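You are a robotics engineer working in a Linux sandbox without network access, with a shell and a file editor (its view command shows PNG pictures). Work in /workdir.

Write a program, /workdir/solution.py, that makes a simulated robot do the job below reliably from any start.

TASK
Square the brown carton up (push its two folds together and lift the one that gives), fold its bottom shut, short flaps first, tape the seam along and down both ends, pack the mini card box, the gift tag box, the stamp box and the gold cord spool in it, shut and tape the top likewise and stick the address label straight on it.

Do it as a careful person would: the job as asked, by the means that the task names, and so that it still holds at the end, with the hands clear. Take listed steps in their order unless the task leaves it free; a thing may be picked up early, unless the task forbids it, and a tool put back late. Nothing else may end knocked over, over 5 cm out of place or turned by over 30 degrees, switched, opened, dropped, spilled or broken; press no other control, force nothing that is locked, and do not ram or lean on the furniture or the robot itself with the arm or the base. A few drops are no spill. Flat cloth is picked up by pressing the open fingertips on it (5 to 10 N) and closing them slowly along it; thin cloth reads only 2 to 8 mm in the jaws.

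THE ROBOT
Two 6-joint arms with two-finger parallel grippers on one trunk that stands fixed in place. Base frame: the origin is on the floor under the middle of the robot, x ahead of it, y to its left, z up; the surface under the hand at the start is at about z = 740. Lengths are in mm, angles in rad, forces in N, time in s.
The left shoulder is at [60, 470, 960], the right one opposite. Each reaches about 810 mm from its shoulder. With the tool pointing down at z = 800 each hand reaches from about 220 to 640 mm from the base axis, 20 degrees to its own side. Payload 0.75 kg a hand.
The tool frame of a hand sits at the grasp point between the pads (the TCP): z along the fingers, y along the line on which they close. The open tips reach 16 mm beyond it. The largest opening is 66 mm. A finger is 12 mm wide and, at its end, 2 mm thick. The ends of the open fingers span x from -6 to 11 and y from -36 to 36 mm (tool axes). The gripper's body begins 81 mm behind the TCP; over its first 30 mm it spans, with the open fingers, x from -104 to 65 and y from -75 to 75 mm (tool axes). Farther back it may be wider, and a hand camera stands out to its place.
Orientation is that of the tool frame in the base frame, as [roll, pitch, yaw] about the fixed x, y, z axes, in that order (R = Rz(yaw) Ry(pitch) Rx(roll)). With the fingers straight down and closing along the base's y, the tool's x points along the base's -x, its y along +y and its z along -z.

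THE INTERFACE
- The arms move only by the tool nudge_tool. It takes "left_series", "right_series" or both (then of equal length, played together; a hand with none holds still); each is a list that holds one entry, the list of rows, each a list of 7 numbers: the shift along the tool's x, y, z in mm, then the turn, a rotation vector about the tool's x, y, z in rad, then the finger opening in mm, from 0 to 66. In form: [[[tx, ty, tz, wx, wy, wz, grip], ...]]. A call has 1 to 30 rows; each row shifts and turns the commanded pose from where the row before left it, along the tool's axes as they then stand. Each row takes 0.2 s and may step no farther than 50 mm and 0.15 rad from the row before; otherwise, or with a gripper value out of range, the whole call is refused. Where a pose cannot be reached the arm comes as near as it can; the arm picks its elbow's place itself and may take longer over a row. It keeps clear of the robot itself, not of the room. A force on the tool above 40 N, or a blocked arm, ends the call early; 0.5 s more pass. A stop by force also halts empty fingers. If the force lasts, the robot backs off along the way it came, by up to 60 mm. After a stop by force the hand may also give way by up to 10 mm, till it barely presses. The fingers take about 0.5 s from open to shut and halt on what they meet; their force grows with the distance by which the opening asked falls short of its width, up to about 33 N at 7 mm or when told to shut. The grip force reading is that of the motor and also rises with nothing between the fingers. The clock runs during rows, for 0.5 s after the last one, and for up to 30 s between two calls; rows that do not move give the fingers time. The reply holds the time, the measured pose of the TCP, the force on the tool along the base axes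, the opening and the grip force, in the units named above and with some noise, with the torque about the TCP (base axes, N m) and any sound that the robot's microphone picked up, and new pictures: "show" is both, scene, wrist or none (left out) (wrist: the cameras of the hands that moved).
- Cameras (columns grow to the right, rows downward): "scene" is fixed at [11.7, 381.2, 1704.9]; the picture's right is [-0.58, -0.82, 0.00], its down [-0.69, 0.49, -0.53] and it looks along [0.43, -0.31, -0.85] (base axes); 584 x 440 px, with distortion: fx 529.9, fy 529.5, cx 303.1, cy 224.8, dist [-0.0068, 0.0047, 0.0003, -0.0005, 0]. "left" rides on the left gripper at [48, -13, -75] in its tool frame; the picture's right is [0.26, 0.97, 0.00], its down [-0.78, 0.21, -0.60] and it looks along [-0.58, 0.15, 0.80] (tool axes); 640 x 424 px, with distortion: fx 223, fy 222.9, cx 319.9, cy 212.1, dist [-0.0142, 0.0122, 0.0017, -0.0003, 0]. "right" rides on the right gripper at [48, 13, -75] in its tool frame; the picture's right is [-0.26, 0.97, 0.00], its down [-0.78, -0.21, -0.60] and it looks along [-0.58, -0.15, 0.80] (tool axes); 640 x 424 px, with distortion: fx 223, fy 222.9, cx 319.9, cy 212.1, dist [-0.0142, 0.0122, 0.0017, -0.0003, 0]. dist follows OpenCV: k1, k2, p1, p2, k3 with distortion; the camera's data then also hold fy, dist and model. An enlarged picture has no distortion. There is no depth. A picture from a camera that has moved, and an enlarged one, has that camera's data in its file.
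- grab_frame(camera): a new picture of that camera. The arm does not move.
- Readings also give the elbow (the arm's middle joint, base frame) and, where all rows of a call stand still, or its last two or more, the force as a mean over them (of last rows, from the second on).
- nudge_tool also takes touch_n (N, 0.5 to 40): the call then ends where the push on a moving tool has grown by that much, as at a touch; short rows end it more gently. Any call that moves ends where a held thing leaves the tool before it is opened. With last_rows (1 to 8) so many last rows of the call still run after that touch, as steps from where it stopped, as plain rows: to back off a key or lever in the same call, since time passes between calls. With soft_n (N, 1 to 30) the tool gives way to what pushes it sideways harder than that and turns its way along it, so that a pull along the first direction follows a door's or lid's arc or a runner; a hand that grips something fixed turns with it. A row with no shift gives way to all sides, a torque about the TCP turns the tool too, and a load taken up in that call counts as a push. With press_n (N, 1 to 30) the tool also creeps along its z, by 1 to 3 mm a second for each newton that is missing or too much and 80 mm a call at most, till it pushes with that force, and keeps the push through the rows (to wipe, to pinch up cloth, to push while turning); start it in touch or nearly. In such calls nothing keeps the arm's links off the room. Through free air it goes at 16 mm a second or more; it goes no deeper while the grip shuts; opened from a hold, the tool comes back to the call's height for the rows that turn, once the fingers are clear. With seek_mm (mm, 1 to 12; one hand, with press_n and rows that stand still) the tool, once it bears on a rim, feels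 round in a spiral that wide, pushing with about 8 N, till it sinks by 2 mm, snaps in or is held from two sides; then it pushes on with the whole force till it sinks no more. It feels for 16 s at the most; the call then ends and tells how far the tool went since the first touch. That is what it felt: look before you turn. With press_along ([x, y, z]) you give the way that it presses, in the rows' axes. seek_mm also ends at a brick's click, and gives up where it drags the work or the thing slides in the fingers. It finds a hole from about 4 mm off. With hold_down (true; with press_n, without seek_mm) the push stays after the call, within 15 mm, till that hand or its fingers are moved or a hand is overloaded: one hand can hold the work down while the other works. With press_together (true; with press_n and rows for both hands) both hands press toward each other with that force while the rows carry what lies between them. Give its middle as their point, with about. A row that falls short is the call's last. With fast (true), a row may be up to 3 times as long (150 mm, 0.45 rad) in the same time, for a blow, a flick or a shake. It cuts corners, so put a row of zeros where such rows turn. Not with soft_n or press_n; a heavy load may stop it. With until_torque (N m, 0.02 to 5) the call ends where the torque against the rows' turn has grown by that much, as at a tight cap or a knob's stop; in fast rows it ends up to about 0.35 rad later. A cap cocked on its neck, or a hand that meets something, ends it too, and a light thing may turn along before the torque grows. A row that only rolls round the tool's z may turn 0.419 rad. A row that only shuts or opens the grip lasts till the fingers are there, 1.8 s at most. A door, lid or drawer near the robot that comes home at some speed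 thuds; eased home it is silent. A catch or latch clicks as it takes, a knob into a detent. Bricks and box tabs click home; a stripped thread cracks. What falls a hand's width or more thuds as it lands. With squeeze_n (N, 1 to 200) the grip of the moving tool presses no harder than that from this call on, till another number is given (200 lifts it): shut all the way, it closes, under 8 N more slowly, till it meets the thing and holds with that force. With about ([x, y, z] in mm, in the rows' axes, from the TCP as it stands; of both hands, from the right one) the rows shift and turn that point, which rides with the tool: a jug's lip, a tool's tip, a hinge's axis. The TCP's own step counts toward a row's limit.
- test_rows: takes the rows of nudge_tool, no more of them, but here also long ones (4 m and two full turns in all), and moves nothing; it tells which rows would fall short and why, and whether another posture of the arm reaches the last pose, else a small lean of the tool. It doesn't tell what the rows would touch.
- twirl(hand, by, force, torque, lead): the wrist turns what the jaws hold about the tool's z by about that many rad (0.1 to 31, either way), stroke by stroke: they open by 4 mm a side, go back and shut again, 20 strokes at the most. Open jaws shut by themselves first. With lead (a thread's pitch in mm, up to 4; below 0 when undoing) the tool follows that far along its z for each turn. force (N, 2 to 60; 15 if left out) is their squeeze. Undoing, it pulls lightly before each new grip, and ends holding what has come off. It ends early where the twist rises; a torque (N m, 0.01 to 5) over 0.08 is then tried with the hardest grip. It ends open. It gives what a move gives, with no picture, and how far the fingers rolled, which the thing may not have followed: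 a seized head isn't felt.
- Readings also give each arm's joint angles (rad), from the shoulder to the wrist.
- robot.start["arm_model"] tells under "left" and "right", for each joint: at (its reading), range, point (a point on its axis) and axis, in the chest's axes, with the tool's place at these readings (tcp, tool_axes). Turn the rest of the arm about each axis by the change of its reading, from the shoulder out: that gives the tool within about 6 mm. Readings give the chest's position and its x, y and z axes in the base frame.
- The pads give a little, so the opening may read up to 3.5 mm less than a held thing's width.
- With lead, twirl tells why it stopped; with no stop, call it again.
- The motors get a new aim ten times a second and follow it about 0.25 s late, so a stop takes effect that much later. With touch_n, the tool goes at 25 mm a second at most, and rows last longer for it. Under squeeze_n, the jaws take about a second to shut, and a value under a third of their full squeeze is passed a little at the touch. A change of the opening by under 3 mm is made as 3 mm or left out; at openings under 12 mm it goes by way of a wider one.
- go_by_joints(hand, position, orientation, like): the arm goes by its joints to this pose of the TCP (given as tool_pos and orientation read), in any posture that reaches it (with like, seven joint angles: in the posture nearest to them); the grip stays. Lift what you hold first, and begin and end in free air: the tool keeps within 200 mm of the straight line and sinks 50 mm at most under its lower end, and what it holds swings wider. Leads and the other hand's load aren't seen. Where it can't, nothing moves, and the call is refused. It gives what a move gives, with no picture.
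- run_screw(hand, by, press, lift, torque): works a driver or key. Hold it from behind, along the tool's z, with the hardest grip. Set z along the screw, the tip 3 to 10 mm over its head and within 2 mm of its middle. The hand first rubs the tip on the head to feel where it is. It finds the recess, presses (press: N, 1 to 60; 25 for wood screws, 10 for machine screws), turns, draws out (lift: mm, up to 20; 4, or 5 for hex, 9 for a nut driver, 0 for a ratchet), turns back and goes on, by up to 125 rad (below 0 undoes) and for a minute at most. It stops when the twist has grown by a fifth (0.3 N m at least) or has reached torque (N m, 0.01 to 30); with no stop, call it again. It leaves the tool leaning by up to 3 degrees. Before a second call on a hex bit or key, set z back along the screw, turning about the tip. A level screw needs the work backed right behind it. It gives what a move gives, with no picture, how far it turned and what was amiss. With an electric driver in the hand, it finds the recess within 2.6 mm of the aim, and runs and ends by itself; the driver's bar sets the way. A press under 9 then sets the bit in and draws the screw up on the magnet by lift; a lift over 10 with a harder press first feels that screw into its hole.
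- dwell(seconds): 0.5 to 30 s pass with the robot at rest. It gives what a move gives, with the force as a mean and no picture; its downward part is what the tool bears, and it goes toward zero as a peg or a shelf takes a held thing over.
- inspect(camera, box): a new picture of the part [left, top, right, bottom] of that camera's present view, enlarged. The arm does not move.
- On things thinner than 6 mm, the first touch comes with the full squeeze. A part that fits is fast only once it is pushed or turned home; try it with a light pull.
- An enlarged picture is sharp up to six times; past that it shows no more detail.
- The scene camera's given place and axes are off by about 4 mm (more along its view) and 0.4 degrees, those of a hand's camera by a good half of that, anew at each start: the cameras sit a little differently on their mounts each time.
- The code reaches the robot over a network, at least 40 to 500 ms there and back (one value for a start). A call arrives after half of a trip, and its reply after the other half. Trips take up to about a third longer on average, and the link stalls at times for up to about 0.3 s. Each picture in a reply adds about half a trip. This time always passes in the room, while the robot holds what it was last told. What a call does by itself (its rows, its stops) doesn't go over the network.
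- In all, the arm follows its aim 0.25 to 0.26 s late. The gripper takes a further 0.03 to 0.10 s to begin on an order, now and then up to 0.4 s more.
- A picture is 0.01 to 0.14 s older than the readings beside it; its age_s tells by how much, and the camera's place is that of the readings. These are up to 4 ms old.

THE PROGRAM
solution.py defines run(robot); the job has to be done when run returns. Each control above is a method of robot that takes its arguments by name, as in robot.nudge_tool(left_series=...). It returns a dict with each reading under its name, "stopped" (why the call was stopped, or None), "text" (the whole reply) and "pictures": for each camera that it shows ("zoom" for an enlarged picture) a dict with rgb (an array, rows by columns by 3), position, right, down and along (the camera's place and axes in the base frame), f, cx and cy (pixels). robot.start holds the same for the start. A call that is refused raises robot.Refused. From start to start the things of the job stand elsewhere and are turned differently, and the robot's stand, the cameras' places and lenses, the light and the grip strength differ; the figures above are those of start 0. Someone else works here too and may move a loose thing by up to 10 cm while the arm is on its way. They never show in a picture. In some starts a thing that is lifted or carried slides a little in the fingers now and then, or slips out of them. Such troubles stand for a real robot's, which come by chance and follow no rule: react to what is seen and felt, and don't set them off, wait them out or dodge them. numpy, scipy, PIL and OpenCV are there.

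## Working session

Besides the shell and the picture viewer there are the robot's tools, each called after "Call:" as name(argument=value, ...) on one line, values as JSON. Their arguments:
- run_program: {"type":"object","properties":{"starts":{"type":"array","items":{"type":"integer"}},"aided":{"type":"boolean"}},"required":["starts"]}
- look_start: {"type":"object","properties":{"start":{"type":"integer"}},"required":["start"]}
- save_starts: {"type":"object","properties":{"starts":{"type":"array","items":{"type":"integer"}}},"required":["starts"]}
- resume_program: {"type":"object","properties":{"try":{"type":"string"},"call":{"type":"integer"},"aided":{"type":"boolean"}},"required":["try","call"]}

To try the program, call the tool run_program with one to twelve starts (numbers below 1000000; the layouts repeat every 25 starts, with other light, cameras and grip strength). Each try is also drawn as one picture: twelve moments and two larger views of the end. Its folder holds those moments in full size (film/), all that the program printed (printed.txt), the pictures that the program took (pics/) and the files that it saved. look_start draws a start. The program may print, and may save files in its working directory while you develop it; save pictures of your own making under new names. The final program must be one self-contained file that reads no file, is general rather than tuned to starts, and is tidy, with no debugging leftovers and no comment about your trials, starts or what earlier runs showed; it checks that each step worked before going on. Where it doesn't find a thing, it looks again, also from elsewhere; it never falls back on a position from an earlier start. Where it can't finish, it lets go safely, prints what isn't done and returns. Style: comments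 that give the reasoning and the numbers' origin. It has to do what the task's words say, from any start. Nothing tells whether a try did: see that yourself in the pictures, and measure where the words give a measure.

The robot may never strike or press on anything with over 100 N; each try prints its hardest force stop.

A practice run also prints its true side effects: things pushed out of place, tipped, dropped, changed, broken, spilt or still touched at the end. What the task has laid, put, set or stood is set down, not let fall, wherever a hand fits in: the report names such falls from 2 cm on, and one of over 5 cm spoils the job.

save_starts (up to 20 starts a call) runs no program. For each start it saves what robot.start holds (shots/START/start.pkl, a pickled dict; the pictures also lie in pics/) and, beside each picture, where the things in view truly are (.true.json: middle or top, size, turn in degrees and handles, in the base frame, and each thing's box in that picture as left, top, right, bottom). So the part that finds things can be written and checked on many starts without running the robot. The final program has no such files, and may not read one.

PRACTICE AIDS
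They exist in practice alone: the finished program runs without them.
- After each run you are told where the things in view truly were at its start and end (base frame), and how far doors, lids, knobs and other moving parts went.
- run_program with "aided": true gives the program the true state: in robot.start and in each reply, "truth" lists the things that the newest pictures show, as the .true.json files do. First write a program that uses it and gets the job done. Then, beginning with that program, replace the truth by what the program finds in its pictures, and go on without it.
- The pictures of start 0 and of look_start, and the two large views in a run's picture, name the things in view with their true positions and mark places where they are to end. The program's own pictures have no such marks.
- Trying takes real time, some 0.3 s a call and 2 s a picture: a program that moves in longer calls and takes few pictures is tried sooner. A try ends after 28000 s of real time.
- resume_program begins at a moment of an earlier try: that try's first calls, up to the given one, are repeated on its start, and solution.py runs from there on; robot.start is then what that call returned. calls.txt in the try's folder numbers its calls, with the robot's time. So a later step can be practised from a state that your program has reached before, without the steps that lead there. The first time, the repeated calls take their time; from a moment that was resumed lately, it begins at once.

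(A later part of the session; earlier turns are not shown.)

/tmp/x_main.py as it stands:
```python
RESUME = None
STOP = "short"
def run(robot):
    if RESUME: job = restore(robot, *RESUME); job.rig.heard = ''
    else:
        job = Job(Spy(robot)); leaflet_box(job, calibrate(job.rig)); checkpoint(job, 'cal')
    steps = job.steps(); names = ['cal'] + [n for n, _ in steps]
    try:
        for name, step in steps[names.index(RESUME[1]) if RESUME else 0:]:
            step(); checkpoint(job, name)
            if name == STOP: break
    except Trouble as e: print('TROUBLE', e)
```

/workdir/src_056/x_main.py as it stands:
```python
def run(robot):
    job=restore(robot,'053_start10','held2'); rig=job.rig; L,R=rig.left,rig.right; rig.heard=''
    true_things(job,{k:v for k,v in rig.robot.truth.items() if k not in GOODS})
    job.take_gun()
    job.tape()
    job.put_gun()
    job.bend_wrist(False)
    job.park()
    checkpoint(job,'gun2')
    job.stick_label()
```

```bash
cd /workdir && wc -l src/* && cat src/x_main.py && cat src/main_std.txt
```

```text
   107 src/a_geom.py
    89 src/b_kin.py
   260 src/c_rig.py
   165 src/d_cal.py
   189 src/e_plan.py
   131 src/f_things.py
   847 src/h_job.py
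    12 src/main_std.txt
    34 src/x_cal.py
    73 src/x_dev.py
    34 src/x_exp.py
    17 src/x_main.py
    32 src/x_sag.py
   104 src/x_truth.py
  2094 total
TRACE = False
def run(robot):
    self = job = restore(robot, '072_start47', 538); rig = job.rig; rig.heard = ''; ims = []
    rig.robot.fresh = rig.robot.truth; gfix(job); S = self.seam_frame()
    def go(*stops, speed=40, pic=False):
        rig.heard = ''; rig.move(right=[self.gun_aim(S, *stop) for stop in stops], speed=speed, spin=speed / 70, rest=1)
        if rig.heard or pic: print('go', stops[-1], rig.heard.replace('heard: ', ''), np.round(S[:3, :3].T @ (rig.right.now[:3, 3] - rig.right.aim[:3, 3])), rig.right.width)
        if pic: gfix(job, True, False)
    for e, f, v, z in ((108, 5.5, 12, -45), (108, 4.5, 40, -45), (125, 5.5, 40, -45), (140, 6, 40, -45), (140, 8, 40, -45), (108, 7, 40, -45)):
        print('wall', e, f, v, z)
        go((150, 30, e), (145, z, e), speed=120); rig.settle('right')
        go((125, z, e, -4), (125, z, e, -f), speed=v, pic=True)
        go((125, -12, e, -f), speed=v, pic=True)
        go((150, -12, e)); go((160, 100, 105), speed=120); gfix(job, True)
    for f in (1, 2, 3, 4):
        print('top', f); go((105, 25, 100), speed=120); go((105, 8, 100, 0, -f)); go((15, 8, 100, 0, -f), pic=True); go((40, 120, 100), speed=120)
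    TELL(job, 'end')
RESUME = None
STOP = None
def run(robot):
    if RESUME: job = restore(robot, *RESUME[:2]); job.rig.heard = ''
    else:
        job = Job(Spy(robot)); leaflet_box(job, calibrate(job.rig)); checkpoint(job, 'cal')
    steps = job.steps(); names = ['cal'] + [n for n, _ in steps]
    try:
        for name, step in steps[names.index(RESUME[-1]) if RESUME else 0:]:
            step(); checkpoint(job, name)
            if name == STOP: break
    except Trouble as e: print('TROUBLE', e)
```

```bash
cd /workdir && cat src/a_geom.py src/b_kin.py src/c_rig.py
```

```text
import copy

import cv2
import numpy as np
from scipy import ndimage
from scipy.optimize import least_squares
from scipy.spatial.distance import cdist
from scipy.spatial.transform import Rotation

# ---------------------------------------------------------------------------
# Geometry. A pose is a 4 x 4 matrix in the base frame; lengths are in mm.
# ---------------------------------------------------------------------------
X, Y, Z = np.eye(3)
DEG = np.pi / 180
HANDS = ("left", "right")


class Trouble(Exception):
    """A step that could not be done."""


def unit(v):
    v = np.asarray(v, float)
    return v / np.linalg.norm(v)


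def rot(v):
    """Matrix of a rotation vector."""
    return cv2.Rodrigues(np.asarray(v, float).reshape(3, 1))[0]


def rotvec(R):
    return Rotation.from_matrix(R).as_rotvec()


def pose(p=(0, 0, 0), R=None):
    T = np.eye(4)
    T[:3, 3] = p
    if R is not None:
        T[:3, :3] = R
    return T


def inv(T):
    return pose(-T[:3, :3].T @ T[:3, 3], T[:3, :3].T)


def at(T, P):
    """Points given in the frame T, in the frame that T is given in."""
    return np.asarray(P, float) @ T[:3, :3].T + T[:3, 3]


def shifted(T, d):
    return pose(d) @ T


def turn_about(point, v):
    R = rot(v)
    return pose(np.asarray(point, float) - R @ point, R)


def axes(z, x=None, y=None):
    """Rotation with this z axis and with x (or y) as near as can be to the given way."""
    z = unit(z)
    if x is not None:
        x = unit(np.asarray(x, float) - z * (z @ x))
        return np.column_stack([x, np.cross(z, x), z])
    y = unit(np.asarray(y, float) - z * (z @ y))
    return np.column_stack([np.cross(y, z), y, z])


def blend(A, B, s):
    R = A[:3, :3] @ rot(s * rotvec(A[:3, :3].T @ B[:3, :3]))
    return pose(A[:3, 3] + s * (B[:3, 3] - A[:3, 3]), R)


def gap(A, B):
    """Distance and angle between two poses."""
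    return np.linalg.norm(A[:3, 3] - B[:3, 3]), np.linalg.norm(rotvec(A[:3, :3].T @ B[:3, :3]))


def wrap(a):
    return (a + np.pi) % (2 * np.pi) - np.pi


def heading(v):
    return np.arctan2(v[1], v[0])


def level(angle):
    return np.array([np.cos(angle), np.sin(angle), 0.0])


def rx(a):
    c, s = np.cos(a), np.sin(a)
    return np.array([[1, 0, 0], [0, c, -s], [0, s, c]])


def ry(a):
    c, s = np.cos(a), np.sin(a)
    return np.array([[c, 0, s], [0, 1, 0], [-s, 0, c]])


def rz(a):
    c, s = np.cos(a), np.sin(a)
    return np.array([[c, -s, 0], [s, c, 0], [0, 0, 1]])


class Chain:
    """One arm: waist, shoulder, elbow and a wrist whose three axes meet in a point.

    Its angles are those of the readings without the unused third one; waist, forearm roll and
    tool roll are signed so that the same formulas serve both arms.
    """

    def __init__(self, model, chest):
        used = [0, 1, 3, 4, 5, 6]
        point = np.array(model["point"])[used] + chest
        self.side = 1 if point[0][1] > 0 else -1
        self.sign = np.array([-self.side, 1, 1, -self.side, 1, -self.side])
        self.limit = np.sort(np.array(model["range"])[used] * self.sign[:, None], axis=1)
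        self.shoulder = point[1]
        upper = point[2] - point[1]
        self.upper = np.linalg.norm(upper)
        self.fore = np.linalg.norm(point[4] - point[2])
        self.hand = np.linalg.norm(np.array(model["tcp"]) + chest - point[4])
        q = self.angles(model["at"])
        self.crook = np.arctan2(upper @ level(q[0]), upper[2]) - q[1]

    def angles(self, reading):
        return np.array(reading)[[0, 1, 3, 4, 5, 6]] * self.sign

    def reading(self, q):
        return np.insert(q * self.sign, 2, 0.0).tolist()

    def links(self, q):
        """Elbow, wrist, the six joint axes and the tool's pose."""
        R0 = rz(q[0])
        elbow = self.shoulder + self.upper * (R0 @ ry(q[1] + self.crook)[:, 2])
        R2 = R0 @ ry(q[1] + q[2])
        wrist = elbow + self.fore * R2[:, 2]
        R4 = R2 @ rz(q[3]) @ ry(q[4])
        R = R4 @ rz(q[5])
        joint_axes = np.array([Z, R0[:, 1], R0[:, 1], R2[:, 2], R4[:, 1], R[:, 2]])
        return elbow, wrist, joint_axes, pose(wrist + self.hand * R[:, 2], R)

    def forward(self, q):
        return self.links(q)[3]

    def jacobian(self, q):
        elbow, wrist, a, T = self.links(q)
        arms = T[:3, 3] - np.array([self.shoulder, self.shoulder, elbow, wrist, wrist, wrist])
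        return np.vstack([np.cross(a, arms).T, a.T])

    def inverse(self, T, near=None, flip=None):
        """Angles for a tool pose (elbow up); a pose out of reach gives the stretched arm.

        Of the two wrist postures it takes the one nearer to `near`, or the one named by `flip`.
        """
        w = T[:3, 3] - self.hand * T[:3, 2] - self.shoulder
        waist = np.arctan2(w[1], w[0])
        d = np.linalg.norm(w)
        bend = np.arccos(np.clip((d * d - self.upper ** 2 - self.fore ** 2) / (2 * self.upper * self.fore), -1, 1))
        lean = np.arctan2(np.hypot(w[0], w[1]), w[2]) - np.arctan2(
            self.fore * np.sin(bend), self.upper + self.fore * np.cos(bend))
        M = (rz(waist) @ ry(lean + bend)).T @ T[:3, :3]
        found = []
        for s in ((1, -1) if flip is None else (-1,) if flip else (1,)):
            q = np.array([waist, lean - self.crook, bend + self.crook, np.arctan2(s * M[1, 2], s * M[0, 2]),
                          s * np.arccos(np.clip(M[2, 2], -1, 1)), np.arctan2(s * M[2, 1], -s * M[2, 0])])
            if near is not None:
                q[[3, 5]] = near[[3, 5]] + wrap(q[[3, 5]] - near[[3, 5]])
            found.append(q)
        return found[0] if near is None else min(found, key=lambda q: np.abs(q - near).sum())

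    def weight(self, q, load=None):
        """Torque of gravity about each joint (N m); load is (kg, point in the tool frame)."""
        elbow, wrist, a, T = self.links(q)
        s = self.shoulder
        # Masses (kg) of an arm of this build, each with the last joint that carries it.
        parts = [(0.8, s + 0.7 * (elbow - s), 1), (0.8, elbow + 0.35 * (wrist - elbow), 2),
                 (0.3, elbow + 0.85 * (wrist - elbow), 3), (0.4, wrist + 45 * T[:3, 2], 4),
                 (0.7, wrist + 115 * T[:3, 2] - 10 * T[:3, 0], 5)]
        if load is not None:
            parts.append((load[0], at(T, load[1]), 5))
        pivots = np.array([s, s, elbow, wrist, wrist, wrist])
        torque = np.zeros(6)
        for mass, centre, last in parts:
            d = centre - pivots[:last + 1]
            torque[:last + 1] += 9.81e-3 * mass * (d[:, 0] * a[:last + 1, 1] - d[:, 1] * a[:last + 1, 0])
        return torque

    def room(self, q):
        """How far (rad) the angles are from the nearest joint stop or from the stretched arm."""
        return min((q - self.limit[:, 0]).min(), (self.limit[:, 1] - q).min(), q[2] - self.crook - 0.05)


# ---------------------------------------------------------------------------
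# Pictures and motion.
# ---------------------------------------------------------------------------
TABLE = 740.0
ROW_S = 0.2
OPEN = 66.0
# The soft joints yield to torque (rad per N m) and trail their command by their friction (rad).
JOINT_GIVE = np.array([0.13, 0.13, 0.12, 0.9, 0.7, 2.0]) * DEG
JOINT_YIELD = np.array([0.75, 0.28, 0.25, 0.9, 0.7, 2.5]) * DEG
JOINT_DRAG = np.array([0.27, 0.6, 0.48, 0.12, 0.13, 0.28]) * DEG


def camera_pose(picture):
    u, _, vt = np.linalg.svd(np.column_stack([picture["right"], picture["down"], picture["along"]]))
    return pose(picture["position"], u @ vt)


class View:
    """A picture without distortion and the pose of its camera (x right, y down, z along)."""

    def __init__(self, picture, T, name):
        self.T, self.name = T, name
        self.f, self.centre = float(picture["f"]), np.array([picture["cx"], picture["cy"]]) - 0.5   # counted from pixel middles
        self.rgb = np.ascontiguousarray(picture["rgb"])
        if picture.get("dist") is not None:
            K = np.array([[self.f, 0, self.centre[0]], [0, picture["fy"], self.centre[1]], [0, 0, 1]])
            even = K.copy()
            even[1, 1] = self.f
            maps = cv2.initUndistortRectifyMap(K, np.array(picture["dist"], float), None, even, self.rgb.shape[1::-1], cv2.CV_32FC1)
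            self.rgb = cv2.remap(self.rgb, *maps, cv2.INTER_CUBIC, borderMode=cv2.BORDER_REPLICATE)
        self.size = np.array(self.rgb.shape[1::-1])

    @property
    def eye(self):
        return self.T[:3, 3]

    def project(self, P):
        Q = (np.asarray(P, float) - self.eye) @ self.T[:3, :3]
        return self.f * Q[..., :2] / np.maximum(Q[..., 2:], 1.0) + self.centre

    def rays(self, uv):
        xy = (np.asarray(uv, float) - self.centre) / self.f
        d = np.concatenate([xy, np.ones_like(xy[..., :1])], -1) @ self.T[:3, :3].T
        return d / np.linalg.norm(d, axis=-1, keepdims=True)

    def hit(self, uv, height):
        """Where the rays of these pixels cross a level plane."""
        d = self.rays(uv)
        return self.eye + d * ((height - self.eye[2]) / np.minimum(d[..., 2:], -1e-3))

    def holds(self, uv, margin=2):
        return ((uv >= margin) & (uv <= self.size - 1 - margin)).all(-1)


def sample(image, uv):
    """Values of an image at pixel places of any array shape."""
    flat = np.clip(uv, -9, 9999).astype(np.float32).reshape(-1, 2)
    n = len(flat)
    grid = np.concatenate([flat, np.zeros((-n % 512, 2), np.float32)]).reshape(-1, 512, 2)
    values = cv2.remap(image, grid, None, cv2.INTER_LINEAR)
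    return values.reshape(-1, *image.shape[2:])[:n].reshape(uv.shape[:-1] + image.shape[2:])


class Arm:
    """What is known of one arm. `aim` is where the tool should truly be, `command` what the robot holds."""

    def __init__(self, name, start):
        self.name = name
        self.chain = Chain(start["arm_model"][name], np.array(start["chest position"]))
        self.offset = np.zeros(6)       # true minus read joint angles, from the calibration
        self.mount = np.eye(4)          # the camera's true pose in its stated pose
        self.load = None                # mass (kg) and middle (tool frame) of what the hand holds
        self.carried = None             # balls that cover it
        self.flipped = False            # whether the wrist is bent backward
        self.grip = OPEN
        self.read(start)
        self.resume()

    def read(self, reply):
        key = self.name + "_"
        self.read_pose = pose(reply[key + "tool_pos"], Rotation.from_euler("xyz", reply[key + "orientation"]).as_matrix())
        self.read_q = self.chain.angles(reply[key + "joint angles"])
        self.force = np.array(reply[key + "ft_force"])
        self.width = reply[key + "gripper_width"]

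    def resume(self):
        """Go on from where the arm stands, as the robot does after a stop."""
        self.aim_q = self.q
        self.command = self.read_pose
        self.drag = np.zeros(6)
        self.bias = np.zeros(6)

    @property
    def q(self):
        return self.read_q + self.offset

    @property
    def now(self):
        return self.chain.forward(self.q)

    @property
    def aim(self):
        return self.chain.forward(self.aim_q)

    def solve(self, T):
        """Angles for a tool pose, with the wrist bent the way that it is now."""
        return self.chain.inverse(T, flip=self.flipped)

    def order(self, q):
        """The pose to command so that the joints truly come to q, in spite of sag and friction."""
        self.drag = np.clip(self.drag + 4 * (q - self.aim_q), -JOINT_DRAG, JOINT_DRAG)
        self.bias = self.bias * np.exp(-np.abs(q - self.aim_q).max())
        self.aim_q = q
        own = self.chain.weight(q)
        sag = JOINT_GIVE * own + JOINT_YIELD * (self.chain.weight(q, self.load) - own)
        return self.chain.forward(q - self.offset - sag + self.drag + self.bias)

    def pressing(self, T, force, point=(0, 0, 16)):
        """The aim that leaves the tool at T while this point of it pushes with the force (N, base frame)."""
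        q = self.solve(T)
        torque = self.chain.jacobian(q).T @ np.r_[force, np.cross(T[:3, :3] @ point, force)] / 1000
        return self.chain.forward(q + JOINT_YIELD * torque)

    def row(self, q):
        step = inv(self.command) @ self.order(q)
        shift, turn = step[:3, 3], rotvec(step[:3, :3])
        cut = min(1.0, 49.0 / (np.linalg.norm(shift) + 1e-9), 0.147 / (np.linalg.norm(turn) + 1e-9))
        shift, turn = np.round(shift * cut, 1), np.round(turn * cut, 3)
        self.command = self.command @ pose(shift, rot(turn))
        return shift.tolist() + turn.tolist() + [float(self.grip)]


class Rig:
    """The robot, moved and seen in true coordinates."""

    def __init__(self, robot):
        self.robot = robot
        self.arms = {h: Arm(h, robot.start) for h in HANDS}
        self.left, self.right = self.arms["left"], self.arms["right"]
        self.lenses = {c: {k: v for k, v in p.items() if k != "rgb"} | {"size": p["rgb"].shape[1::-1]}
                       for c, p in robot.start["pictures"].items()}
        self.scene_pose = camera_pose(self.lenses["scene"])
        self.heard = ""
        for h, arm in self.arms.items():
            arm.camera = inv(arm.read_pose) @ camera_pose(self.lenses[h])

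    def call(self, control, **arguments):
        reply = getattr(self.robot, control)(**arguments)
        for h, arm in self.arms.items():
            if h + "_tool_pos" in reply:
                arm.read(reply)
        self.heard += " ".join(line for line in reply["text"].split("\n") if "heard:" in line)
        return reply

    def camera(self, name):
        if name == "scene":
            return self.scene_pose
        arm = self.arms[name]
        return arm.now @ arm.camera @ arm.mount

    def look(self, name, points=None, margin=1.15):
        """A picture; with points, enlarged (6 times at most) so that it just shows them."""
        T, lens = self.camera(name), self.lenses[name]
        if points is not None:
            Q = at(inv(T), points).reshape(-1, 3)
            uv = lens["f"] * Q[:, :2] / np.maximum(Q[:, 2:], 1.0) + [lens["cx"], lens["cy"]]
            size = np.array(lens["size"], float)
            low, high = np.clip(uv.min(0), 0, size), np.clip(uv.max(0), 0, size)
            half = size / 2 * np.clip(((high - low) / size).max() * margin, 1 / 6, 1)
            if half[0] < 0.45 * size[0]:
                middle = np.clip((low + high) / 2, half, size - half)
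                box = np.round(np.r_[middle - half, middle + half]).astype(int).tolist()
                return View(self.call("inspect", camera=name, box=box)["pictures"]["zoom"], T, name)
        return View(self.call("grab_frame", camera=name)["pictures"][name], T, name)

    def play(self, joints, **options):
        """Run the arms through these true joint angles, one row each. Tells whether all rows ran."""
        count = len(next(iter(joints.values())))
        for first in range(0, count, 30):
            series = {h + "_series": [[self.arms[h].row(q) for q in qs[first:first + 30]]] for h, qs in joints.items()}
            reply = self.call("nudge_tool", **series, **options)
            if reply["stopped"] or "out of reach" in reply["text"]:
                print("stopped:", reply["stopped"] or "out of reach")
                for h in joints:
                    self.arms[h].resume()
                    self.jump(h, self.arms[h].q)
                return False
        return True

    def move(self, speed=150.0, spin=0.6, rest=0, squeeze=None, **paths):
        """Straight moves through the given poses; both hands pass their poses at the same moments."""
        paths = {h: [self.arms[h].aim] + (list(p) if isinstance(p, list) else [p]) for h, p in paths.items()}
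        legs = max(len(p) for p in paths.values())
        paths = {h: p + p[-1:] * (legs - len(p)) for h, p in paths.items()}
        steps = np.array([[gap(a, b) for a, b in zip(p, p[1:])] for p in paths.values()]).max(0)
        clock = np.r_[0, np.cumsum(np.maximum((steps / [speed, spin]).max(1), 1e-3))]
        # Every corner of a long leg gets a row of its own; short legs are run through.
        marks = [0.0]
        for a, b in zip(clock, clock[1:]):
            if b - marks[-1] > 0.6 * ROW_S or b == clock[-1]:
                marks += np.linspace(marks[-1], b, int(np.ceil((b - marks[-1]) / ROW_S - 0.05)) + 1 or 2)[1:].tolist() or [b]
        joints = {}
        for h, path in paths.items():
            chain, q, joints[h] = self.arms[h].chain, self.arms[h].aim_q, []
            for t in marks[1:] + marks[-1:] * rest:
                k = min(np.searchsorted(clock, t - 1e-9) - 1, legs - 2)
                q = chain.inverse(blend(path[k], path[k + 1], (t - clock[k]) / (clock[k + 1] - clock[k])), q)
                joints[h].append(q)
        return self.play(joints, **({} if squeeze is None else {"squeeze_n": squeeze}))

    def rows_of(self, rest=0, pace=0.45, **ways):
        """Postures, one a row, that take the arms through these true joint angles and end together."""
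        joints = {}
        for h, way in ways.items():
            arm, joints[h] = self.arms[h], []
            for a, b in zip([arm.aim_q] + way, way):
                poses = [arm.chain.forward(k) for k in np.linspace(a, b, 9)]
                far, turn = np.array([gap(*pair) for pair in zip(poses, poses[1:])]).max(0) * 8
                count = max(np.abs(b - a).max() / (2 * pace * ROW_S), far / (100 * pace), turn / (0.3 * pace))
                joints[h] += list(np.linspace(a, b, int(count) + 3)[1:])
        count = max(len(qs) for qs in joints.values()) + 1 + rest
        return {h: qs + qs[-1:] * (count - len(qs)) for h, qs in joints.items()}

    def jump(self, hand, q):
        """Let the robot plan the way to these true joint angles; this may change the wrist posture."""
        arm = self.arms[hand]
        arm.bias = np.zeros(6)
        T = arm.order(q)
        try:
            reply = self.call("go_by_joints", hand=hand, position=T[:3, 3].tolist(), like=arm.chain.reading(q - arm.offset),
                              orientation=Rotation.from_matrix(T[:3, :3]).as_euler("xyz").tolist())
        except self.robot.Refused as refusal:
            reply = {"stopped": str(refusal)}
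        if reply["stopped"]:
            print("stopped:", reply["stopped"])
            arm.resume()
            return False
        arm.command = T
        arm.aim_q = arm.chain.inverse(arm.aim, arm.q)
        return True

    def settle(self, *hands, tolerance=1.2, tries=3):
        """In free air, trim the commands till the tools stand at their aims."""
        for _ in range(tries):
            late = [self.arms[h] for h in hands if gap(self.arms[h].now, self.arms[h].aim) @ np.array([1, 100]) > tolerance + 0.5]
            if not late:
                return
            for arm in late:
                error = arm.aim_q - arm.q
                error[np.abs(error) < 0.0012] = 0
                arm.bias = arm.bias + 0.8 * error
                arm.drag = np.where(error == 0, arm.drag, np.sign(error) * JOINT_DRAG)
            self.play({arm.name: [arm.aim_q] * 3 for arm in late})

    def fingers(self, squeeze=None, rows=4, **widths):
        for h, width in widths.items():
            self.arms[h].grip = width
        self.play({h: [self.arms[h].aim_q] * rows for h in widths}, **({} if squeeze is None else {"squeeze_n": squeeze}))
```

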